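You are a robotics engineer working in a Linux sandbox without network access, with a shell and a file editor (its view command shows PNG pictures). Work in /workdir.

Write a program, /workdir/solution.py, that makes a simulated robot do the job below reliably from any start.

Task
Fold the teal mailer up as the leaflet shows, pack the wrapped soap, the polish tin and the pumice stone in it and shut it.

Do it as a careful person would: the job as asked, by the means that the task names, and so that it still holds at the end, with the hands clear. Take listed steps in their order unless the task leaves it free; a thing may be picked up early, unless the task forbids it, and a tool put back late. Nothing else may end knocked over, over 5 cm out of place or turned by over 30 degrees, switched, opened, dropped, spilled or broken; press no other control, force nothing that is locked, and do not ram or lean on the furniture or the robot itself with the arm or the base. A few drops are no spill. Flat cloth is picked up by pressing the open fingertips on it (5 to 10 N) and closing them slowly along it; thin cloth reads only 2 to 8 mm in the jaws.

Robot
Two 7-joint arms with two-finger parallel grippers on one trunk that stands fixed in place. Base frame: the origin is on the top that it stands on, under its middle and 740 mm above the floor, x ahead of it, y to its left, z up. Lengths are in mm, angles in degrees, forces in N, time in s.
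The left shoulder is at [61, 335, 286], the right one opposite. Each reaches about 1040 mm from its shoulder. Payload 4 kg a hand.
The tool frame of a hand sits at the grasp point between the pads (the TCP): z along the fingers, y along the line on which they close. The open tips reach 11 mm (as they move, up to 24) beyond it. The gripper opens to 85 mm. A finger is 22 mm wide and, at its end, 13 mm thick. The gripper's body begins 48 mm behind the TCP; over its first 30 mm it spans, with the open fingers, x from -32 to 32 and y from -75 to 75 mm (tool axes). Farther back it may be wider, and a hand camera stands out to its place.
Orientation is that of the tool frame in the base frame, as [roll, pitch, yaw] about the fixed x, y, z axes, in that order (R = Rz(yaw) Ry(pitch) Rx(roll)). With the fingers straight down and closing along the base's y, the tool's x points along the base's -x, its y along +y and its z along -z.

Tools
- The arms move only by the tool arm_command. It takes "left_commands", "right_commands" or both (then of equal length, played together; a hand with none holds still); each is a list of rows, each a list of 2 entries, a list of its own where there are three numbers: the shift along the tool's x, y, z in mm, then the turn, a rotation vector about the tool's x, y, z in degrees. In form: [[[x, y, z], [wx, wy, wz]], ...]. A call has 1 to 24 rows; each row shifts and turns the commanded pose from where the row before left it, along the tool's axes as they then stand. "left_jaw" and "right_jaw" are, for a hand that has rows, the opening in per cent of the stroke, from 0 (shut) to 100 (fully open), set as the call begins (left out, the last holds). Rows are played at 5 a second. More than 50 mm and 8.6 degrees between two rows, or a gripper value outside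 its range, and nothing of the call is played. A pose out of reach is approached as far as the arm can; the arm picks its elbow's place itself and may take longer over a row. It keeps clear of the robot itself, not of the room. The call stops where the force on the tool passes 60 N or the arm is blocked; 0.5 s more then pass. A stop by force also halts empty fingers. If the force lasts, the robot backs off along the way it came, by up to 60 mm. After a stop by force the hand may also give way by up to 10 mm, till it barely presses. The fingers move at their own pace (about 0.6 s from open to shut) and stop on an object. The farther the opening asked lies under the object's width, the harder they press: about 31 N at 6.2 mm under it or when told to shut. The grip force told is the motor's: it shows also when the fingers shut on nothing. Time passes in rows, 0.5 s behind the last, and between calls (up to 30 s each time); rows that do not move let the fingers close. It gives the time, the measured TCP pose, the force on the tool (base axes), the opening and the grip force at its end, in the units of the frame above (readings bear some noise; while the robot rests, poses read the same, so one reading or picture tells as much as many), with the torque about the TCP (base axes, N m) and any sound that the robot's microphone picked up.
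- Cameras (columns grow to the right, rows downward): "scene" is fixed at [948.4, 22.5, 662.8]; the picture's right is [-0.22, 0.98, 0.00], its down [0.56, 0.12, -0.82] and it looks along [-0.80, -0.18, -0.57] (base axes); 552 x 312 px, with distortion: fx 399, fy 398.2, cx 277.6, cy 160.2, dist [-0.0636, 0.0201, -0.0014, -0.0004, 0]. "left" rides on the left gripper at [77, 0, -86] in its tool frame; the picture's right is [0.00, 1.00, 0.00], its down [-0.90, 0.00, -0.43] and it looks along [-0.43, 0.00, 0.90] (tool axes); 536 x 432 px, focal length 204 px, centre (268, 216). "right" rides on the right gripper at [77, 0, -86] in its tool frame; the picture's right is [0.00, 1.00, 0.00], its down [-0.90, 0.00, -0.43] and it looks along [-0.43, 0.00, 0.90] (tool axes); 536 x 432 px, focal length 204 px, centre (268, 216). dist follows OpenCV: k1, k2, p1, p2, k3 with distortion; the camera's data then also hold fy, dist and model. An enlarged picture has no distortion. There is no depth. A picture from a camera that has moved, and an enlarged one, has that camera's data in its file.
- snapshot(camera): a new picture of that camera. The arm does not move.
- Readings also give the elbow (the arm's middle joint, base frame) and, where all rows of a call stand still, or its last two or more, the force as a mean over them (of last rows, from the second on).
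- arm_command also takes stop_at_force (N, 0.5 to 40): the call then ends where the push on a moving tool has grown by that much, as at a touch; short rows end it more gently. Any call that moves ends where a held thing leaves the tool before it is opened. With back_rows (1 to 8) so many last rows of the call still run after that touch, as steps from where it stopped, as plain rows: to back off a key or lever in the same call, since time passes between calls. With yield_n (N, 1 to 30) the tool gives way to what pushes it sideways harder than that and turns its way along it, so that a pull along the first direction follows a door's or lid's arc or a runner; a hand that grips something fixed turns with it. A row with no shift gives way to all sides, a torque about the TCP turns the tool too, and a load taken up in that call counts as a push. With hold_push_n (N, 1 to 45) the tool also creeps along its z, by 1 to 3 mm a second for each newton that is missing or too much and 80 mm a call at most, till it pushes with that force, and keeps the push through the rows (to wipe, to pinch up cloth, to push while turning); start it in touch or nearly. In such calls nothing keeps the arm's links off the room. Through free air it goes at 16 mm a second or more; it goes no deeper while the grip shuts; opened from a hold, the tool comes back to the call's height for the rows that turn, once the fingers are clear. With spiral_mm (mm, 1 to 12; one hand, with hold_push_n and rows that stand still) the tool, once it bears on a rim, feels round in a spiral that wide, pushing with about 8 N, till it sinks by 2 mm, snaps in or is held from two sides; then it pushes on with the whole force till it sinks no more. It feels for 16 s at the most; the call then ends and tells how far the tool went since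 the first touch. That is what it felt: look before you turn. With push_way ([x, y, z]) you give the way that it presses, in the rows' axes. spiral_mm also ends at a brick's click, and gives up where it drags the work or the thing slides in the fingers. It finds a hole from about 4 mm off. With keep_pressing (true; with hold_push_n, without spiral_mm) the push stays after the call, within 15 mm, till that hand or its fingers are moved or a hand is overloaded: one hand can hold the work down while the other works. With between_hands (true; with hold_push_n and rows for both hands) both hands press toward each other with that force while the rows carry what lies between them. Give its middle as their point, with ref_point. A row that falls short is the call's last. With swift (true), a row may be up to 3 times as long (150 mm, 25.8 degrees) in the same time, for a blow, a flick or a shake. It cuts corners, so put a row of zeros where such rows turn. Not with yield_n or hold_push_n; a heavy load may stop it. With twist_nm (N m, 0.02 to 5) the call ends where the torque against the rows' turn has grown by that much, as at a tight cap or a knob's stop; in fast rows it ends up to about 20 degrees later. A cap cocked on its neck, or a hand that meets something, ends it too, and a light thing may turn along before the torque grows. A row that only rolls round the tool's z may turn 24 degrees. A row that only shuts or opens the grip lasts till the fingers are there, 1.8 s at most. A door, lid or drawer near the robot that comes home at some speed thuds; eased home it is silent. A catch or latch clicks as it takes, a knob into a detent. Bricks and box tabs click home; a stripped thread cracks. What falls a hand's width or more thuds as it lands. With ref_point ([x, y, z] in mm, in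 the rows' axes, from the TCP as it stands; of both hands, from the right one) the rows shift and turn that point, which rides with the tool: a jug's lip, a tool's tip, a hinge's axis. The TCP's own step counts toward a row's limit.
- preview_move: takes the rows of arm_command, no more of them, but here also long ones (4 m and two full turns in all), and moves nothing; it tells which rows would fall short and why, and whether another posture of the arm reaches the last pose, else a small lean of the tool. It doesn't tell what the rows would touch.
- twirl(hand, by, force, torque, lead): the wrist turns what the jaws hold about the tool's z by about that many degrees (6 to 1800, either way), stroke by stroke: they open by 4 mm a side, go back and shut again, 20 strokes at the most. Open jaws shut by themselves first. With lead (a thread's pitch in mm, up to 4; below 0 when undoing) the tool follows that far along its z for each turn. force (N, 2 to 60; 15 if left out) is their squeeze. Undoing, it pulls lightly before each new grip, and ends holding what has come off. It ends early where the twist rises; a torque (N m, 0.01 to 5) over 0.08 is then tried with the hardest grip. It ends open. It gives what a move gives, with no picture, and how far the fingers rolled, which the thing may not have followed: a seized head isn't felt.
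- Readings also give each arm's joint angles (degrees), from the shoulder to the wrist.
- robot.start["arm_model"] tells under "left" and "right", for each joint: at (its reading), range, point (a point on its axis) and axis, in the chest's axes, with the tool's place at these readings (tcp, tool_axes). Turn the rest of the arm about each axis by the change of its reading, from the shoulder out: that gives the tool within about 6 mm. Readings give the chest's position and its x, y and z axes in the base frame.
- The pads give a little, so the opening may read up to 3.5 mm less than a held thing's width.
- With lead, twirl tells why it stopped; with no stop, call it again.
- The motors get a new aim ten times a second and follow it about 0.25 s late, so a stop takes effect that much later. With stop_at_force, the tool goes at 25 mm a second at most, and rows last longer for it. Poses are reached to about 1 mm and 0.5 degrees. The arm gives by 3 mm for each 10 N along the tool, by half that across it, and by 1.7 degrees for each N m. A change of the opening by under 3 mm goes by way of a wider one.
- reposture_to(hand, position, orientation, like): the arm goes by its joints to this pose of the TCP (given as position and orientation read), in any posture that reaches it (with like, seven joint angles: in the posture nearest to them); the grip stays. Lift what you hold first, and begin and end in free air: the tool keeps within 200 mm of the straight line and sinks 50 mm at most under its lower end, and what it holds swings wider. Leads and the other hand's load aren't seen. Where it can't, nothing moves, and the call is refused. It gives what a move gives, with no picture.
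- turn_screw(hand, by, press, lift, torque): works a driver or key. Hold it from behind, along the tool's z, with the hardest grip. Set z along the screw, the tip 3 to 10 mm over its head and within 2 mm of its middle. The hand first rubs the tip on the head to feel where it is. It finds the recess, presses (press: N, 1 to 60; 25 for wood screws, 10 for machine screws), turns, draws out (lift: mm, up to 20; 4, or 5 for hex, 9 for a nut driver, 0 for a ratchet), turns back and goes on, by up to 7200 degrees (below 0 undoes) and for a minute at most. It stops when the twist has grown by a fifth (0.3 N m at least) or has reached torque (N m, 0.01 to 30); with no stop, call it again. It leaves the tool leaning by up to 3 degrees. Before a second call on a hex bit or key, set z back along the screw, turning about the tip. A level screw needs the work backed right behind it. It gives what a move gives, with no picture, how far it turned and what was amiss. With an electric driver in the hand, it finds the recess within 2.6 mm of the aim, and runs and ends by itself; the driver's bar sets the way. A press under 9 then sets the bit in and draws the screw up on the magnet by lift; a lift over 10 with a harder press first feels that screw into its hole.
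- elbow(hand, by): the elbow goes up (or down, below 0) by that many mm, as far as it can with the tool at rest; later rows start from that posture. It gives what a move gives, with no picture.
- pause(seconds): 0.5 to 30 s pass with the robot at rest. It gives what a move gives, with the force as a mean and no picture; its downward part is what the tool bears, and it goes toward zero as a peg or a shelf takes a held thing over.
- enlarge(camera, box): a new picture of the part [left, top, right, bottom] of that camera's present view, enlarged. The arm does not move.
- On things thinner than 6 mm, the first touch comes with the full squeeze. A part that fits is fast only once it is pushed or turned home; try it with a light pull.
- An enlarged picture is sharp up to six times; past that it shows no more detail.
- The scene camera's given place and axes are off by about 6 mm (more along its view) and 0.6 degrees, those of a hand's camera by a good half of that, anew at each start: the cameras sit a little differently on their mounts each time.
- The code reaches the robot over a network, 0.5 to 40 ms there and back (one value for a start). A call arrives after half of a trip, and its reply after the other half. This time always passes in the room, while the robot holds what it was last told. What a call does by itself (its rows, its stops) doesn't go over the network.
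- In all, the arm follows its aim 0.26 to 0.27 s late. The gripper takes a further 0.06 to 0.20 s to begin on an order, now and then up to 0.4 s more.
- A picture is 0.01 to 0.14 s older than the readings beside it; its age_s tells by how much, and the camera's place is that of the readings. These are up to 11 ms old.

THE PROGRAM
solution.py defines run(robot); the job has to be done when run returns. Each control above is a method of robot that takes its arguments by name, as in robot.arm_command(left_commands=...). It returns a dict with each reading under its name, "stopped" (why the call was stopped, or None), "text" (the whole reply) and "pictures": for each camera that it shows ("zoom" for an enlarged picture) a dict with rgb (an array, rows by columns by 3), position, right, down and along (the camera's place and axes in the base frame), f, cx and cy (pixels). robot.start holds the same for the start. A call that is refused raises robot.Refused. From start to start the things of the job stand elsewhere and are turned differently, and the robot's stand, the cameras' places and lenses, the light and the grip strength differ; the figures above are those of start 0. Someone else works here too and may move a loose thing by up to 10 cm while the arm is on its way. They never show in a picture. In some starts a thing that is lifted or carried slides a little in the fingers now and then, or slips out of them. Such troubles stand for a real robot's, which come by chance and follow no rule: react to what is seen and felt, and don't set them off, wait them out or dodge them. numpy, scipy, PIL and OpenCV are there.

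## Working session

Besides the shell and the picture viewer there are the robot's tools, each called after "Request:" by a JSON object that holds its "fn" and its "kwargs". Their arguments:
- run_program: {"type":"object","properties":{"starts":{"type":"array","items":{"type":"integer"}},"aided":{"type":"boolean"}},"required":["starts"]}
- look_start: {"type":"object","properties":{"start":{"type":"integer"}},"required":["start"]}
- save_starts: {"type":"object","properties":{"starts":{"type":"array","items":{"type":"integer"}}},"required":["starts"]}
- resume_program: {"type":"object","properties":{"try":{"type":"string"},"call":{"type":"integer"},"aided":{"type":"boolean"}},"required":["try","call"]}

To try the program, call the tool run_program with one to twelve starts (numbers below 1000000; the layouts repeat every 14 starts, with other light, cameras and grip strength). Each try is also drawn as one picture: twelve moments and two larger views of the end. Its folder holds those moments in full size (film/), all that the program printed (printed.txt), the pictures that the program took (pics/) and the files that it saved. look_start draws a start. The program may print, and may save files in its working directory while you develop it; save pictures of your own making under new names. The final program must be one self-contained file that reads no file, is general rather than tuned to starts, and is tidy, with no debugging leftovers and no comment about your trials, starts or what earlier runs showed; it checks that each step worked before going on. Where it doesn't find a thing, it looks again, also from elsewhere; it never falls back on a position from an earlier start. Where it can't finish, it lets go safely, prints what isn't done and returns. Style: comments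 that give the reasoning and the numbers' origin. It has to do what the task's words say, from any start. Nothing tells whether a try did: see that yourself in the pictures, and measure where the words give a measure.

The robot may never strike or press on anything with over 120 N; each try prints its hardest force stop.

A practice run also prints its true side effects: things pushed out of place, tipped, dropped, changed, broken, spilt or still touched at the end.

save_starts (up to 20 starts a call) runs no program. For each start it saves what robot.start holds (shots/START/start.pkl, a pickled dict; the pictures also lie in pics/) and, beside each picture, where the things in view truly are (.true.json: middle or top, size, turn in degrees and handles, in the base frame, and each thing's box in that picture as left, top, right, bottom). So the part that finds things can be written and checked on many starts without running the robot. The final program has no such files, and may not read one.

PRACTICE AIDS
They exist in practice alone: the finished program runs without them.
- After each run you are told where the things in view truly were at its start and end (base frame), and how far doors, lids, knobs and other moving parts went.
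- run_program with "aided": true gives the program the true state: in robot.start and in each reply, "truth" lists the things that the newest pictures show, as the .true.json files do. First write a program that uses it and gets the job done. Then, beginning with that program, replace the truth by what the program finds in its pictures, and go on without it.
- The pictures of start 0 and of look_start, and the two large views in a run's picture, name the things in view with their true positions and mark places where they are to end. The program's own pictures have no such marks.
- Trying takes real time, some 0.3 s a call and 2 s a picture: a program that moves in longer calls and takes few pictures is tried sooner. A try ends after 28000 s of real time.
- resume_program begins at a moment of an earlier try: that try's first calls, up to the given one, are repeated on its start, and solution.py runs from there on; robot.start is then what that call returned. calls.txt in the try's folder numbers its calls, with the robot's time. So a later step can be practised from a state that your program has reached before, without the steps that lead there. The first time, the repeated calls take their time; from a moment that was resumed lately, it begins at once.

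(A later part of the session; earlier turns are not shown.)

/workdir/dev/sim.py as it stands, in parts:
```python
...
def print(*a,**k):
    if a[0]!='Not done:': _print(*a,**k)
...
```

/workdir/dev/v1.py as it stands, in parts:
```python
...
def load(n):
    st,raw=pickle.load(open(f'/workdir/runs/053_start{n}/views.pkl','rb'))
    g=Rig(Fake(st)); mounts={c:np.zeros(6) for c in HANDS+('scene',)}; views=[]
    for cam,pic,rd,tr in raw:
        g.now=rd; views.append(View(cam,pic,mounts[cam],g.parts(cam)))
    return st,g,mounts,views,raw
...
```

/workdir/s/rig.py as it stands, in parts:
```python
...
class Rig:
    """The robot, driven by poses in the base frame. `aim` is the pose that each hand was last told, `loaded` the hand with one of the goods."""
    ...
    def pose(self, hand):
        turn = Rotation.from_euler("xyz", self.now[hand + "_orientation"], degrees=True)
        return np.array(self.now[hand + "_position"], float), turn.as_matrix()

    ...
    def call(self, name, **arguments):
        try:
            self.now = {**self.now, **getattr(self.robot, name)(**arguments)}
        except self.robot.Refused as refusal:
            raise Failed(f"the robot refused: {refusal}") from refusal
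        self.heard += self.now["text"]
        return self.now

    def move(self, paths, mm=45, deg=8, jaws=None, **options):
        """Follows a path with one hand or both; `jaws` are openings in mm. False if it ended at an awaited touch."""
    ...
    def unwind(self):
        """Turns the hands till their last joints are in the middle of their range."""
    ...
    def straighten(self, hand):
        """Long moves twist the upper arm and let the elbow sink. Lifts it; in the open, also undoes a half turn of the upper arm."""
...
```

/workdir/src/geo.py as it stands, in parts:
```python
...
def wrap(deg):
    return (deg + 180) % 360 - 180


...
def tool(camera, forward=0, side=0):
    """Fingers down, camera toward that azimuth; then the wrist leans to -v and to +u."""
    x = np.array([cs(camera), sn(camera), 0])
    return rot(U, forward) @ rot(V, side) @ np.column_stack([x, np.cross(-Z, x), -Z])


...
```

```bash
cd /workdir; cat dev/sim.py; cut -c1-200 /tmp/simA.txt | grep -i "could not\|not done\|layout\|^[0-9]" | head -40
```

```text
import sys,time,traceback
src=''.join(open(f'/workdir/s/{f}.py').read() for f in ('geo','rig','eyes','plan','watch','handle','steps'))
open('/tmp/all.py','w').write(src); exec(compile(src,'/tmp/all.py','exec'))
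exec(open('/workdir/dev/dbg.py').read())
VERB='-v' in sys.argv; STOP=int(([a[2:] for a in sys.argv if a[:2]=='-s']+[99])[0])
def short(c): return c and ' '.join(f'{k[:3]}={v:g}' for k,v in vars(c).items() if k not in('force','thickness'))
class FRig(Rig):
    def __init__(s,st,now):
        super().__init__(SimpleNamespace(start=st)); s.now=now; s.aim={h:Rig.pose(s,h) for h in HANDS}; s.w=dict.fromkeys(HANDS,85); s.t=0
    def pose(s,h): return s.aim[h] if hasattr(s,'aim') else Rig.pose(s,h)
    def parts(s,c): return []
    def call(s,name,**k): s.t+=k.get('seconds',0)
    def move(s,paths,mm=45,deg=8,jaws=None,**o):
        for h,p in paths.items():
            ps=between(s.aim[h],p,mm,deg); s.t+=.2*len(ps)+.5
            sl=slack(s.shoulder[h],*stacked(ps)).min()
            if sl<-8: print('      !! slack',h,round(sl),traceback.extract_stack()[-3].name,traceback.extract_stack()[-3].lineno)
            s.aim[h]=p[-1]
        s.w.update(jaws or {}); s.heard+='click'; return True
    def width(s,h):
        if s.w[h]==0 and s.loaded==h: return THINGS[s.job.load[0]][1]
        if s.w[h]==0 and s.job.grips[h]: return s.job.grips[h].thickness
        return s.w[h] or 2
    def bear(s,h,f): return -14*Z if f==20 and not s.job.grips[h] else 0*Z
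    def reaches(s,h,p): return True
    def settle(s,h): pass
    def straighten(s,h): pass
def diag(s,works,holds,give=5,overhang=0,shared=None,**k):
    rest=card(s.folds); print('folds',s.folds)
    moved = [state[size(state - rest) > 4] for state in (card({**s.folds, **folds}) for _, _, folds in works[0].frames)]
    moving, held = thinned(np.vstack(moved), 6), thinned(np.vstack([rest, *moved[:shared]]), 6)
    places,_=s.places(); places=places[:1500]
    for o in works[:24]:
        print('W',short(o.choice),'gaps',np.array([gap(pose, hull(width)[FINGERS:], card({**s.folds, **folds})) for pose, width, folds in o.frames]).round(),'rate',s.rate(o,places).min(1).round(2),s.rate(o,s.M.row)[:,0].round(2))
    ok=[o for o in holds if gap(o.frames[-1][0], hull(o.frames[-1][1])[FINGERS:], held)>1.5]
    print('holds fitting',len(ok),'of',len(holds))
    res=[]
    for w in works[::max(1,len(works)//20)]:
        for h in ok[::max(1,len(ok)//40)]:
            res.append((min(hand_gap(pose,width,*h.frames[-1][:2]) for pose,width,_ in w.frames[:shared]),short(w.choice),short(h.choice)))
    for r in sorted(res)[::-1][:8]: print(r)
    print('card',crowding(s.card_margins(places,np.vstack([rest,moving]))).min(), dict(zip(OBSTACLES,s.card_margins(s.M.row,moving)[0].round())))
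class SJob(Job):
    def __init__(s,rig):
        super().__init__(rig); rig.job=s
    def survey(s):
        s.__dict__.update(W); s.M=Frame(*M0); s.things={k:Frame(*r) for k,r in T0.items()}
    def look(s,*h,states=({},)):
        s.folds.update(states[0]); s.views=[None]
        if ('back ear',1) in states[0]: s.folds['back']=72
    def snap(s,c): pass
    def spot(s,name,views,centre,*a):
        if s.holds(centre): s.note(name,Frame(*centre[:2],s.where(name).yaw))
        return True
    def zoom(s,*a): pass
    def slid(s,*a): return 0*Z
    views=[None]
    def bite(s,*a): return 0*Z
    def choose(s,*a,**k):
        t=time.time()
        try: p=super().choose(*a,**k); s.last=p
        except Failed:
            if '-d' in sys.argv: diag(s,*a,**k); sys.exit()
            raise
        if '-D' in sys.argv and p.cost>2: diag(s,*a,**k)
        if VERB: print(f'      plan {p.cost:.2f} at {p.place.row[0]} {"stay" if p.place is s.M else ""} {p.hand} [{short(p.work.choice)}] hold [{p.hold and short(p.hold.choice)}] {time.time()-t:.1f}s')
        return p
    def bring(s,leg):
        s.notes.append(f'carry{leg.hand[0].upper()}({leg.cost:.1f})->{leg.places[-1].round().astype(int).tolist()}'); super().bring(leg)
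    def set_aside(s,name,used):
        super().set_aside(name,used); s.notes.append(f'{name[-5:]}->{s.things[name].c[:2].round().astype(int).tolist()}')
    def reassess(s): pass
    def travel(s,hand,poses,width=None):
        try: return super().travel(hand,poses,width)
        except Failed:
            if '-t' in sys.argv and traceback.extract_stack()[-2].name!='go_to_best':
                rig=s.rig; partner=other(hand); w=rig.width(hand) if width is None else width
                print('NO WAY',hand,'from',rig.aim[hand][0].round(),round(bearing(rig.aim[hand][1][:,0])),'to',poses[0][0].round(),round(bearing(poses[0][1][:,0])),poses[0][1][:,2].round(2),'partner',rig.aim[partner][0].round(),rig.aim[partner][1][:,2].round(2),s.grips[partner] and short(s.grips[partner]),s.M.row[0])
                for path in list(s.ways(hand,poses[0]))[::5][:14]:
                    ps=[rig.aim[hand]]+between(rig.aim[hand],path,30,10); p,R=stacked(ps); cb=s.M.out(card(s.folds))
                    f=lambda m:'%d(%d,%d)@%.1f'%(m.min(),m[0],m[-1],m.argmin()/len(m))
                    am=s.arm_margins(hand,p,R); mg=s.margins(skin_at(round(w))@R.transpose(0,2,1)+p[:,None])
                    print('   slack',f(am[:,0]),'mast',f(am[:,1]),list(OBSTACLES)[mg.min(0).argmin()],f(mg[:,mg.min(0).argmin()]),'arm',f(arm_gap(s.arm(hand,p,R),s.arm(partner,*rig.aim[partner]))),'card',f(np.array([gap(q,hull(w),cb) for q in ps])),'hand',f(np.array([hand_gap(q,w,rig.aim[partner],rig.width(partner)) for q in ps])))
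            raise
    def complete(s,stage):
        s.g=getattr(s,'g',0)+1
        return s.g<=STOP and super().complete(stage)
    def attempt(s,step):
        s.notes=[]; s.last=None; t=time.time(); super().attempt(step)
        if s.last and (VERB or s.notes or s.last.cost>1.3): print(f'  {step.name[-22:]:22} {s.last.cost:.2f} {s.last.hand[0]} {time.time()-t:.0f}s',*s.notes)
Job=SJob
_print=print
def print(*a,**k):
    if a[0]!='Not done:': _print(*a,**k)
for n in [int(a) for a in sys.argv[1:] if a[0]!='-']:
    st,now,W,M0,T0=pickle.load(open(f'/workdir/dev/w{n}.pkl','rb'))
    g=FRig(st,now); Rig_=Rig; Rig=lambda r:g; t=time.time(); print('== layout',n,M0.round())
    try: run(None)
    except Exception: traceback.print_exc()
    Rig=Rig_; print('  cpu',round(time.time()-t),'robot',round(g.t),flush=True)
== layout 0 [ 136. -167.   48.]
Could not raise the back wall: the right hand finds no way
Could not raise the back wall: the right hand finds no way
Could not raise the back wall: the right hand finds no way
Could not raise the back wall: the right hand finds no way
== layout 2 [ 203. -387.   98.]
Could not raise the back wall: the pumice stone can't be set aside
Could not raise the back wall: the pumice stone can't be set aside
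Could not raise the back wall: the pumice stone can't be set aside
Could not raise the back wall: the pumice stone can't be set aside
== layout 5 [237.  23.  84.]
Could not pack the pumice stone: the pumice stone can't be set aside
Could not pack the pumice stone: the pumice stone can't be set aside
Could not pack the pumice stone: the pumice stone can't be set aside
Could not pack the pumice stone: the pumice stone can't be set aside
== layout 6 [ 164. -127.   28.]
Could not lift the front wall: the right hand finds no way
Could not lift the front wall: the right hand finds no way
Could not lift the front wall: the right hand finds no way
Could not lift the front wall: the right hand finds no way
== layout 7 [ 166. -194.   46.]
Could not raise the back wall: the mailer can't be brought to its place
Could not raise the back wall: the mailer can't be brought to its place
Could not raise the back wall: the mailer can't be brought to its place
Could not raise the back wall: the mailer can't be brought to its place
== layout 12 [185. -98.  95.]
== layout 13 [ 270. -368.   89.]
Could not raise the back wall: the pumice stone can't be set aside
Could not raise the back wall: the pumice stone can't be set aside
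Could not raise the back wall: the pumice stone can't be set aside
Could not raise the back wall: the pumice stone can't be set aside
```

```bash
cd /workdir; sed -n '135,151p;234,243p;279,296p' runs/065_start31/log.txt | sed 's/  */ /g; s/, /,/g; s/(1 is at the shoulder)//; s/another posture of the arm reaches the last pose/OTHER/' | cut -c1-170; python3 -c "
import pickle; s=pickle.load(open('runs/065_start31/start.pkl','rb'))
for h in ('left','right'): print(s['arm_model'][h]['range'])"; grep -h "elbow left\|reposture_to left" runs/065_start31/log.txt | tail -12
```

```text
=== 6 fold the first front ear call 186 t 244 cpu 20
 plan 0.85 at [248.3 -72. 105. ] left [las=15 tur=90 sid=0 ahe=0 for=0] hold [u=-70 v=-56.5 cam=180 for=0 sid=0] 0.9s
189 247s travel R[-70,-57,85] F[-1,1,0] w60.2 dM=[1,2],-0.3 
 look#191 [248.7 -69.5 155.2] dM=[0,2],-0.2 share 0.92 fw=81/77 rfe=-26/-25 lfe=-27/-26 bw=85/84 rbe=-15/1 lbe=-15/-16 l=-28/-28 0.1s
192 249s take R[-69,-57,30] F[0,0,-1] w60.2 dM=[0,2],-0.2 
193 251s take R[-70,-56,25] F[0,0,2] w2.8 dM=[-2,1],0.8 fw=90 bw=81 
194 255s bring R[-88,21,25] F[-1,1,3] w2.8 dM=[0,5],-50.2 bw=79 
 look#196 [248.6 -72.8 105.2] dM=[-1,2],-0.2 share 0.83 fw=93/90 rfe=-26/-25 lfe=-26/-26 bw=80/79 rbe=-15/-16 lbe=-15/-16 l=-30/-28 0.1s
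 plan 0.10 at [248.6 -72.8 105.2] stay left [las=15 tur=90 sid=0 ahe=0 for=0] hold [u=-70 v=-56.5 cam=180 for=0 sid=0] 0.3s
197 257s bear R[-69,-55,25] F[-1,1,15] w2.8 dM=[-1,2],-0.2 
199 preview left hand would fall short: row 8,9,10,11 (row 8: the arm would meet the robot's body; short by 8.0 mm and 0.0 degrees; OTHER)
FAILED the left hand finds no way
200 259s recover R[-69,-55,27] F[0,0,0] w44.1 dM=[-1,2],-0.2 fw=77 
201 261s recover R[-69,-56,97] F[0,0,0] w44.1 dM=[-1,2],-0.2 
204 263s travel R[-297,-108,245] F[0,1,0] w44.1 dM=[-1,2],-0.2 
205 264s settle R[-295,-108,248] F[0,0,0] w44.1 dM=[-1,2],-0.2 
206 elbow right [24,11,29,102,-6,68,-53] 
=== 9 roll the first side wall call 316 t 391 cpu 42
 plan 0.10 at [271.5 -96.3 89.6] stay left [tur=0 sid=0 for=10] hold [u=-70 v=-56.5 cam=180 for=0 sid=0] 0.1s
317 392s bear R[-68,-60,23] F[-1,2,16] w2.8 dM=[-2,-3],0.4 
318 preview left hand would fall short: row 1 (row 1: joint 6,7 at its end ; short by 26.0 mm and 67.0 degrees; OTHER)
319 preview left hand would fall short: row 2 (row 2: joint 6,7 at its end ; short by 29.0 mm and 69.0 degrees; OTHER)
320 preview left hand would fall short: row 3,4,5,6 (row 3: joint 6,7 at its end ; short by 7.0 mm and 15.0 degrees; OTHER)
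321 preview left hand would fall short: row 2 (row 2: joint 6,7 at its end ; short by 30.0 mm and 68.0 degrees; OTHER)
FAILED the left hand finds no way
322 394s recover L[136,9,155] F[-1,1,0] w0.0 (rF[0,2,15]) dM=[-2,-3],0.4 
323 396s recover R[-69,-60,25] F[-1,0,0] w44.1 dM=[-2,-3],0.4 fw=77 
=== 10 roll the first side wall call 377 t 427 cpu 46
 plan 0.50 at [275.1 -97.6 89.8] stay left [tur=0 sid=0 for=25] hold [u=-70 v=-56.5 cam=180 for=0 sid=0] 0.1s
379 436s travel R[-29,-27,154] F[-1,-1,-1] w59.9 dM=[0,0],0.2 
380 438s travel R[-70,-56,111] F[0,0,-1] w59.9 dM=[0,0],0.2 
381 elbow right [45,17,18,126,-9,38,-111] 
383 440s travel R[-71,-55,85] F[1,1,1] w59.9 dM=[0,0],0.2 
384 elbow right [44,21,17,128,-11,33,-108] 
 look#386 [277.3 -96.7 89.7] dM=[-1,2],0.3 share 0.91 fw=82/77 rfe=94/91 lfe=-26/-26 bw=73/74 rbe=93/94 lbe=-15/-16 l=-27/-29 0.1s
387 442s take R[-70,-55,30] F[0,0,0] w59.9 dM=[-1,2],0.3 
388 444s take R[-70,-55,25] F[0,0,2] w2.9 dM=[-2,0],-0.7 fw=90 
389 445s bear R[-70,-56,25] F[-1,1,7] w2.9 dM=[-1,0],-0.7 
390 446s bear R[-70,-56,25] F[-2,2,17] w2.9 dM=[-1,0],-0.7 
391 preview left hand would fall short: row 2 (row 2: joint 6,7 at its end ; short by 133.0 mm and 80.0 degrees; OTHER)
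392 preview left hand would fall short: row 3 (row 3: joint 6,7 at its end ; short by 125.0 mm and 81.0 degrees; OTHER)
393 preview left hand would fall short: row 4,5,6 (row 4: joint 6,7 at its end ; short by 10.0 mm and 7.0 degrees; OTHER)
394 preview left hand would fall short: row 3 (row 3: joint 6,7 at its end ; short by 129.0 mm and 81.0 degrees; OTHER)
FAILED the left hand finds no way
395 448s recover R[-70,-56,28] F[-1,-1,0] w43.9 dM=[-1,0],-0.7 fw=77 
[[-175.0, 175.0], [-126.0, 126.0], [-175.0, 175.0], [2.0, 145.0], [-175.0, 175.0], [-117.0, 117.0], [-175.0, 175.0]]
[[-175.0, 175.0], [-126.0, 126.0], [-175.0, 175.0], [2.0, 145.0], [-175.0, 175.0], [-117.0, 117.0], [-175.0, 175.0]]
355 elbow left [92, 24, 22, 75, 171, -82, -103] 
361 elbow left [49, 31, 33, 76, 164, -78, -107] 
422 elbow left [84, 33, 30, 73, 164, -78, -167] 
427 elbow left [93, 25, 24, 74, 170, -83, -102] 
433 elbow left [50, 31, 35, 75, 163, -79, -106] 
492 elbow left [84, 33, 30, 73, 163, -78, -167] 
497 elbow left [93, 25, 25, 74, 169, -83, -102] 
503 elbow left [50, 31, 34, 75, 163, -78, -106] 
563 elbow left [84, 34, 30, 72, 163, -78, -167] 
568 elbow left [92, 25, 24, 74, 170, -82, -102] 
573 elbow left [51, 31, 36, 76, 162, -78, -105] 
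594 elbow left [24, 22, 34, 90, 168, -72, -108] 
```

```bash
cd /workdir; python3 - <<'E'
import pickle,glob,numpy as np
for r in ('31','32','36','39'):
    out=[];seen=set()
    for f in sorted(glob.glob(f'runs/065_start{r}/look*.pkl')):
        d=pickle.load(open(f,'rb'))
        for n,c,p,now,t in d['raw']:
            for h in('left','right'):
                j=np.round(now[h+'_joint angles']).astype(int).tolist()
                if (j[5]<25 or abs(j[4])>60) and (h,tuple(j)) not in seen: seen.add((h,tuple(j))); out.append((n,h[0],j,np.round(now[h+'_position']).astype(int).tolist()))
    print(r,*out[:5],sep='\n  ')
E
sed -n '100,134p' runs/065_start31/log.txt | grep -i " L\[\|left" | sed 's/  */ /g; s/, /,/g' | cut -c1-120 | head -20
```

```text
31
  (53, 'l', [57, 32, 3, 125, -45, 18, -91], [244, -33, 54])
  (64, 'l', [52, 36, -4, 126, -49, 12, -85], [245, -32, 28])
  (76, 'l', [57, 32, 3, 125, -45, 18, -90], [244, -31, 57])
  (85, 'l', [43, 32, -10, 127, -30, 14, -56], [252, -7, 55])
  (95, 'l', [41, 37, -14, 128, -31, 6, -54], [252, -8, 27])
32
  (57, 'l', [63, 30, 5, 131, -59, 12, -89], [215, -23, 54])
  (68, 'l', [49, 36, -14, 132, -68, 0, -79], [216, -23, 28])
  (81, 'l', [64, 30, 7, 131, -60, 14, -88], [218, -22, 57])
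  (91, 'l', [50, 30, -8, 133, -45, 7, -54], [222, 0, 54])
  (105, 'l', [42, 36, -19, 135, -46, -3, -52], [219, 2, 27])
36
  (56, 'r', [101, 37, 22, 136, 20, 19, -87], [184, -92, 28])
  (92, 'l', [81, 35, 13, 124, -21, 22, -67], [169, -7, 26])
  (127, 'l', [87, 34, 21, 135, 18, -11, 93], [233, -58, 55])
  (139, 'l', [83, 17, 14, 130, 19, 10, 94], [232, -57, 148])
  (198, 'r', [55, 30, 21, 130, -27, 24, -86], [309, -125, 51])
39
  (56, 'r', [58, 29, 12, 135, -69, 20, -59], [236, -32, 54])
  (66, 'r', [50, 34, 2, 136, -89, 13, -38], [236, -33, 28])
  (79, 'r', [58, 28, 13, 135, -64, 20, -64], [236, -32, 62])
  (88, 'r', [62, 29, 12, 130, -16, 22, -24], [248, -75, 51])
  (101, 'r', [60, 33, 8, 131, -18, 16, -23], [248, -75, 26])
151 192s travel L[36,-55,86] F[0,0,0] w59.9 dM=[0,-1],0.7 
152 elbow left [66,44,22,82,162,-58,-130] 
155 196s take L[35,-57,31] F[0,0,1] w59.9 dM=[-2,-1],0.6 
156 198s take L[35,-57,26] F[1,1,0] w2.8 dM=[-1,0],-0.4 fw=90 l=-0 
157 203s bring L[136,77,29] F[0,1,1] w2.8 dM=[68,77],57.6,tilt2 fw=88 
158 204s bring L[140,84,26] F[-1,-1,0] w2.8 dM=[73,81],60.6 
174 221s let_go L[36,-55,29] F[0,1,0] w43.9 (rF[1,-2,15]) dM=[-1,0],1.0 fw=77 
175 222s let_go L[35,-55,88] F[0,0,0] w43.9 (rF[1,-1,14]) dM=[-1,0],1.0 
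178 224s travel L[-145,-254,247] F[0,0,0] w43.9 (rF[1,-3,14]) dM=[-1,0],1.0 
179 elbow left [43,30,22,76,169,-77,-171] 
181 238s fold_back L[-145,-254,247] F[0,1,0] w43.9 R[-117,2,86] F[-1,1,14] w3.1 dM=[-1,0],1.0,tilt2 lbe=-36 l=-60 bw=150
```

```bash
cd /workdir; cat > /tmp/f1.py <<'E'
def run(robot):
    rig=Rig(robot); rig.unwind(); h='left'
    def J(t): print(t,np.round(rig.now[h+'_joint angles']).astype(int).tolist(),np.round(rig.now[h+'_position']).tolist(),rig.now['time'])
    def rp(pose,like):
        try:
            r=rig.call('reposture_to',hand=h,position=pose[0].tolist(),orientation=Rotation.from_matrix(pose[1]).as_euler('xyz',degrees=True).tolist(),like=like)
            print('  ',r['text'].split('\n')[0][:200]); rig.aim[h]=rig.pose(h)
        except Failed as e: print('  ',e)
    up=(np.array([450,335,250.]),tool(0)); rig.move({h:[up]}); rig.straighten(h); J('start')
    j=rig.now[h+'_joint angles']
    rp(up,[*j[:4],170,-j[5],wrap(j[6]+170)]); J('flip in place')
    if rig.now[h+'_joint angles'][5]>0:
        out=(np.array([570,335,270.]),tool(0,0,-50)); rig.move({h:[out]}); J('out'); j=rig.now[h+'_joint angles']
        rp(out,[*j[:4],170,-j[5],wrap(j[6]+170)]); J('flip out'); rig.move({h:[up]}); J('up')
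    rig.move({h:[(up[0],tool(60))]}); J('turned')
    j=rig.now[h+'_joint angles']
    rp(rig.aim[h],[*j[:4],0,-j[5],wrap(j[6]+180)]); J('unflip in place')
    if rig.now[h+'_joint angles'][5]<0:
        out=(np.array([570,335,270.]),tool(0,0,-50)); rp(out,[j[0],10,0,110,0,15,0]); J('unflip out')
E
./mk s/geo.py s/rig.py /tmp/f1.py
```

```text
built
```

Request:
{"fn": "run_program", "kwargs": {"starts": [8], "aided": true}}

```text
start 8: the program ran to its end; ended at 33 s after 11 calls; force stops 0; side effects: none; picture: runs/067_start8/film.png
truly, at the start (base frame, mm): teal mailer middle [213.0, -69.0, 2.0], turned 106.0 degrees; wrapped soap middle [300.0, 222.0, 9.0], turned -36.0 degrees; teal mailer inside top [209.0, -70.0, 3.0], turned 106.0 degrees; polish tin middle [181.0, 285.0, 9.0], turned 132.0 degrees; pumice stone middle [47.0, 163.0, 9.0], turned -20.0 degrees; brass thumb nut middle [295.0, 515.0, 18.0], turned 90.0 degrees; terminal cap middle [295.0, 450.0, 13.0], turned 90.0 degrees; terminal cap middle [295.0, 395.0, 13.0], turned 90.0 degrees; teal mailer front wall middle [296.0, -44.0, 2.0], turned to 0.0 degrees (shut 90.0, open 0.0); teal mailer left front ear middle [330.0, -164.0, 2.0], turned to -0.0 degrees (shut 90.0, open 0.0); clamp bar middle [232.0, 423.0, 14.0], turned 90.0 degrees; anode seal middle [230.0, 515.0, 16.0], turned 90.0 degrees; teal mailer right front ear middle [260.0, 75.0, 2.0], turned to -0.0 degrees (shut 90.0, open 0.0); heating element middle [155.0, 460.0, 68.0], turned 90.0 degrees; heater flange middle [235.0, 645.0, 94.0], turned 90.0 degrees; teal mailer left outer wall middle [251.0, -197.0, 2.0], turned to -0.0 degrees (shut 90.0, open 0.0)
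truly, at the end (base frame, mm): teal mailer middle [213.0, -69.0, 2.0], turned 106.0 degrees; wrapped soap middle [300.0, 222.0, 9.0], turned -36.0 degrees; teal mailer inside top [209.0, -70.0, 3.0], turned 106.0 degrees; polish tin middle [181.0, 285.0, 9.0], turned 132.0 degrees; pumice stone middle [47.0, 163.0, 9.0], turned -20.0 degrees; teal mailer front wall middle [296.0, -44.0, 2.0], turned to 0.0 degrees (shut 90.0, open 0.0); teal mailer left front ear middle [330.0, -164.0, 2.0], turned to -0.0 degrees (shut 90.0, open 0.0); teal mailer right front ear middle [260.0, 75.0, 2.0], turned to -0.0 degrees (shut 90.0, open 0.0); teal mailer left outer wall middle [251.0, -197.0, 2.0], turned to -0.0 degrees (shut 90.0, open 0.0); teal mailer right outer wall middle [175.0, 60.0, 2.0], turned to -0.0 degrees (shut 90.0, open 0.0); teal mailer left wall top middle [260.0, -230.0, 2.0], turned to 0.0 degrees (shut 90.0, open 0.0); teal mailer right wall top middle [166.0, 93.0, 2.0], turned to 0.0 degrees (shut 90.0, open 0.0); teal mailer back wall middle [129.0, -93.0, 2.0], turned to -0.0 degrees (shut 90.0, open 0.0); teal mailer left inner wall middle [270.0, -262.0, 2.0], turned to 0.0 degrees (shut 90.0, open 0.0); terminal cap middle [295.0, 395.0, 13.0], turned 90.0 degrees; teal mailer right inner wall middle [157.0, 125.0, 2.0], turned to 0.0 degrees (shut 90.0, open 0.0)
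truly, parts that move: teal mailer front wall turns from 90 (shut) to 0 (open) degrees: 0 at the start, 0 to 0 on the way, 0 at the end; teal mailer left front ear turns from 90 (shut) to 0 (open) degrees: -0 at the start, -0 to -0 on the way, -0 at the end; teal mailer right front ear turns from 90 (shut) to 0 (open) degrees: -0 at the start, -0 to -0 on the way, -0 at the end; teal mailer left outer wall turns from 90 (shut) to 0 (open) degrees: -0 at the start, -0 to -0 on the way, -0 at the end; teal mailer right outer wall turns from 90 (shut) to 0 (open) degrees: -0 at the start, -0 to -0 on the way, -0 at the end; teal mailer left wall top turns from 90 (shut) to 0 (open) degrees: 0 at the start, 0 to 0 on the way, 0 at the end; teal mailer right wall top turns from 90 (shut) to 0 (open) degrees: 0 at the start, 0 to 0 on the way, 0 at the end; teal mailer back wall turns from 90 (shut) to 0 (open) degrees: -0 at the start, -0 to -0 on the way, -0 at the end
start [7, 14, 9, 101, -2, 65, 3] [450.0, 334.0, 251.0] 7.5
   time: 8.7
flip in place [1, 14, 3, 101, -1, 65, 2] [450.0, 335.0, 250.0] 8.7
out [-11, 9, -11, 129, -7, -7, 9] [571.0, 334.0, 271.0] 10.7
   time: 11.8
flip out [-8, 9, -7, 129, -2, -8, 3] [570.0, 335.0, 270.0] 11.8
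up [-5, 15, -5, 101, 2, 65, -1] [450.0, 335.0, 249.0] 13.8
turned [3, 14, 5, 101, -1, 65, -58] [450.0, 334.0, 250.0] 15.9
   time: 25.7
unflip in place [-46, 62, -109, 99, -121, -102, 58] [450.0, 335.0, 250.0] 25.7
   time: 33.5
unflip out [-10, 9, -9, 129, -5, -7, 6] [570.0, 335.0, 271.0] 33.5
```

```bash
cd /workdir; cat > /tmp/f1.py <<'E'
def run(robot):
    rig=Rig(robot); rig.unwind(); h='left'
    def J(t): print(t,np.round(rig.now[h+'_joint angles']).astype(int).tolist(),np.round(rig.now[h+'_position']).tolist(),rig.now['time'])
    def rp(pose,like):
        try:
            r=rig.call('reposture_to',hand=h,position=pose[0].tolist(),orientation=Rotation.from_matrix(pose[1]).as_euler('xyz',degrees=True).tolist(),like=like)
            rig.aim[h]=rig.pose(h)
        except Failed as e: print('  ',e)
    up=(np.array([450,335,250.]),tool(0)); rig.move({h:[up]}); rig.straighten(h); J('start')
    for cam in (60,-60,100):
        rig.move({h:[(np.array([570,335,300.]),tool(cam,0,-62))]}); J('out')
        try:
            for f,s in ((18,-52),(25,-35),(15,-10),(5,0)):
                rig.move({h:[(np.array([500,380,280.]),tool(cam,f,s))]})
        except Failed as e: print(e)
        J('flipped?'); j=rig.now[h+'_joint angles']
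        rp(rig.aim[h],[*j[:2],0,j[3],0,abs(j[5]),wrap(j[6]+j[4])]); J('in place')
        if rig.now[h+'_joint angles'][5]<0:
            out=(np.array([550,335,270.]),tool(0,0,-35)); rp(out,[0,10,0,120,0,15,0]); J('unflip out')
        rig.move({h:[up]}); J('up')
E
./mk s/geo.py s/rig.py /tmp/f1.py
```

```text
built
```

Request:
{"fn": "run_program", "kwargs": {"starts": [8], "aided": true}}

```text
start 8: the program ran to its end; ended at 75 s after 25 calls; force stops 0; side effects: none; picture: runs/068_start8/film.png
truly, at the start (base frame, mm): teal mailer middle [213.0, -69.0, 2.0], turned 106.0 degrees; wrapped soap middle [300.0, 222.0, 9.0], turned -36.0 degrees; teal mailer inside top [209.0, -70.0, 3.0], turned 106.0 degrees; polish tin middle [181.0, 285.0, 9.0], turned 132.0 degrees; pumice stone middle [47.0, 163.0, 9.0], turned -20.0 degrees; brass thumb nut middle [295.0, 515.0, 18.0], turned 90.0 degrees; terminal cap middle [295.0, 450.0, 13.0], turned 90.0 degrees; terminal cap middle [295.0, 395.0, 13.0], turned 90.0 degrees; teal mailer front wall middle [296.0, -44.0, 2.0], turned to 0.0 degrees (shut 90.0, open 0.0); teal mailer left front ear middle [330.0, -164.0, 2.0], turned to -0.0 degrees (shut 90.0, open 0.0); clamp bar middle [232.0, 423.0, 14.0], turned 90.0 degrees; anode seal middle [230.0, 515.0, 16.0], turned 90.0 degrees; teal mailer right front ear middle [260.0, 75.0, 2.0], turned to -0.0 degrees (shut 90.0, open 0.0); heating element middle [155.0, 460.0, 68.0], turned 90.0 degrees; heater flange middle [235.0, 645.0, 94.0], turned 90.0 degrees; teal mailer left outer wall middle [251.0, -197.0, 2.0], turned to -0.0 degrees (shut 90.0, open 0.0)
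truly, at the end (base frame, mm): teal mailer middle [213.0, -69.0, 2.0], turned 106.0 degrees; wrapped soap middle [300.0, 222.0, 9.0], turned -36.0 degrees; teal mailer inside top [209.0, -70.0, 3.0], turned 106.0 degrees; polish tin middle [181.0, 285.0, 9.0], turned 132.0 degrees; pumice stone middle [47.0, 163.0, 9.0], turned -20.0 degrees; teal mailer front wall middle [296.0, -44.0, 2.0], turned to 0.0 degrees (shut 90.0, open 0.0); terminal cap middle [295.0, 395.0, 13.0], turned 90.0 degrees; terminal cap middle [295.0, 450.0, 13.0], turned 90.0 degrees; teal mailer left front ear middle [330.0, -164.0, 2.0], turned to -0.0 degrees (shut 90.0, open 0.0); teal mailer right front ear middle [260.0, 75.0, 2.0], turned to -0.0 degrees (shut 90.0, open 0.0); brass thumb nut middle [295.0, 515.0, 18.0], turned 90.0 degrees; clamp bar middle [232.0, 423.0, 14.0], turned 90.0 degrees; teal mailer left outer wall middle [251.0, -197.0, 2.0], turned to -0.0 degrees (shut 90.0, open 0.0); teal mailer right outer wall middle [175.0, 60.0, 2.0], turned to -0.0 degrees (shut 90.0, open 0.0); teal mailer left wall top middle [260.0, -230.0, 2.0], turned to 0.0 degrees (shut 90.0, open 0.0); teal mailer right wall top middle [166.0, 93.0, 2.0], turned to 0.0 degrees (shut 90.0, open 0.0)
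truly, parts that move: teal mailer front wall turns from 90 (shut) to 0 (open) degrees: 0 at the start, 0 to 0 on the way, 0 at the end; teal mailer left front ear turns from 90 (shut) to 0 (open) degrees: -0 at the start, -0 to -0 on the way, -0 at the end; teal mailer right front ear turns from 90 (shut) to 0 (open) degrees: -0 at the start, -0 to -0 on the way, -0 at the end; teal mailer left outer wall turns from 90 (shut) to 0 (open) degrees: -0 at the start, -0 to -0 on the way, -0 at the end; teal mailer right outer wall turns from 90 (shut) to 0 (open) degrees: -0 at the start, -0 to -0 on the way, -0 at the end; teal mailer left wall top turns from 90 (shut) to 0 (open) degrees: 0 at the start, 0 to 0 on the way, 0 at the end; teal mailer right wall top turns from 90 (shut) to 0 (open) degrees: 0 at the start, 0 to 0 on the way, 0 at the end; teal mailer back wall turns from 90 (shut) to 0 (open) degrees: -0 at the start, -0 to -0 on the way, -0 at the end
start [7, 14, 9, 101, -2, 65, 3] [449.0, 334.0, 251.0] 7.6
out [17, 8, 21, 138, -170, 27, 111] [570.0, 335.0, 299.0] 12.1
flipped? [-2, 20, 2, 88, -175, -72, 122] [500.0, 381.0, 280.0] 18.6
in place [-1, 19, 4, 88, 4, 72, -57] [500.0, 380.0, 280.0] 30.6
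up [-8, 15, -9, 101, 3, 64, -2] [450.0, 335.0, 250.0] 32.7
out [-20, 9, -22, 136, 174, 27, -112] [571.0, 335.0, 299.0] 37.4
flipped? [-20, 22, -24, 87, 14, 74, 53] [501.0, 379.0, 280.0] 43.2
in place [-10, 20, -9, 87, 8, 73, 59] [500.0, 380.0, 280.0] 44.7
up [-1, 14, 0, 101, 0, 64, 0] [450.0, 335.0, 250.0] 46.8
out [12, 8, 15, 138, -172, 28, 72] [570.0, 335.0, 301.0] 51.4
flipped? [-2, 19, 1, 88, -175, -72, 82] [500.0, 380.0, 281.0] 58.0
in place [-2, 19, 1, 88, 5, 72, -98] [500.0, 380.0, 280.0] 72.2
up [-15, 15, -18, 100, 5, 65, -4] [448.0, 336.0, 252.0] 75.4
```

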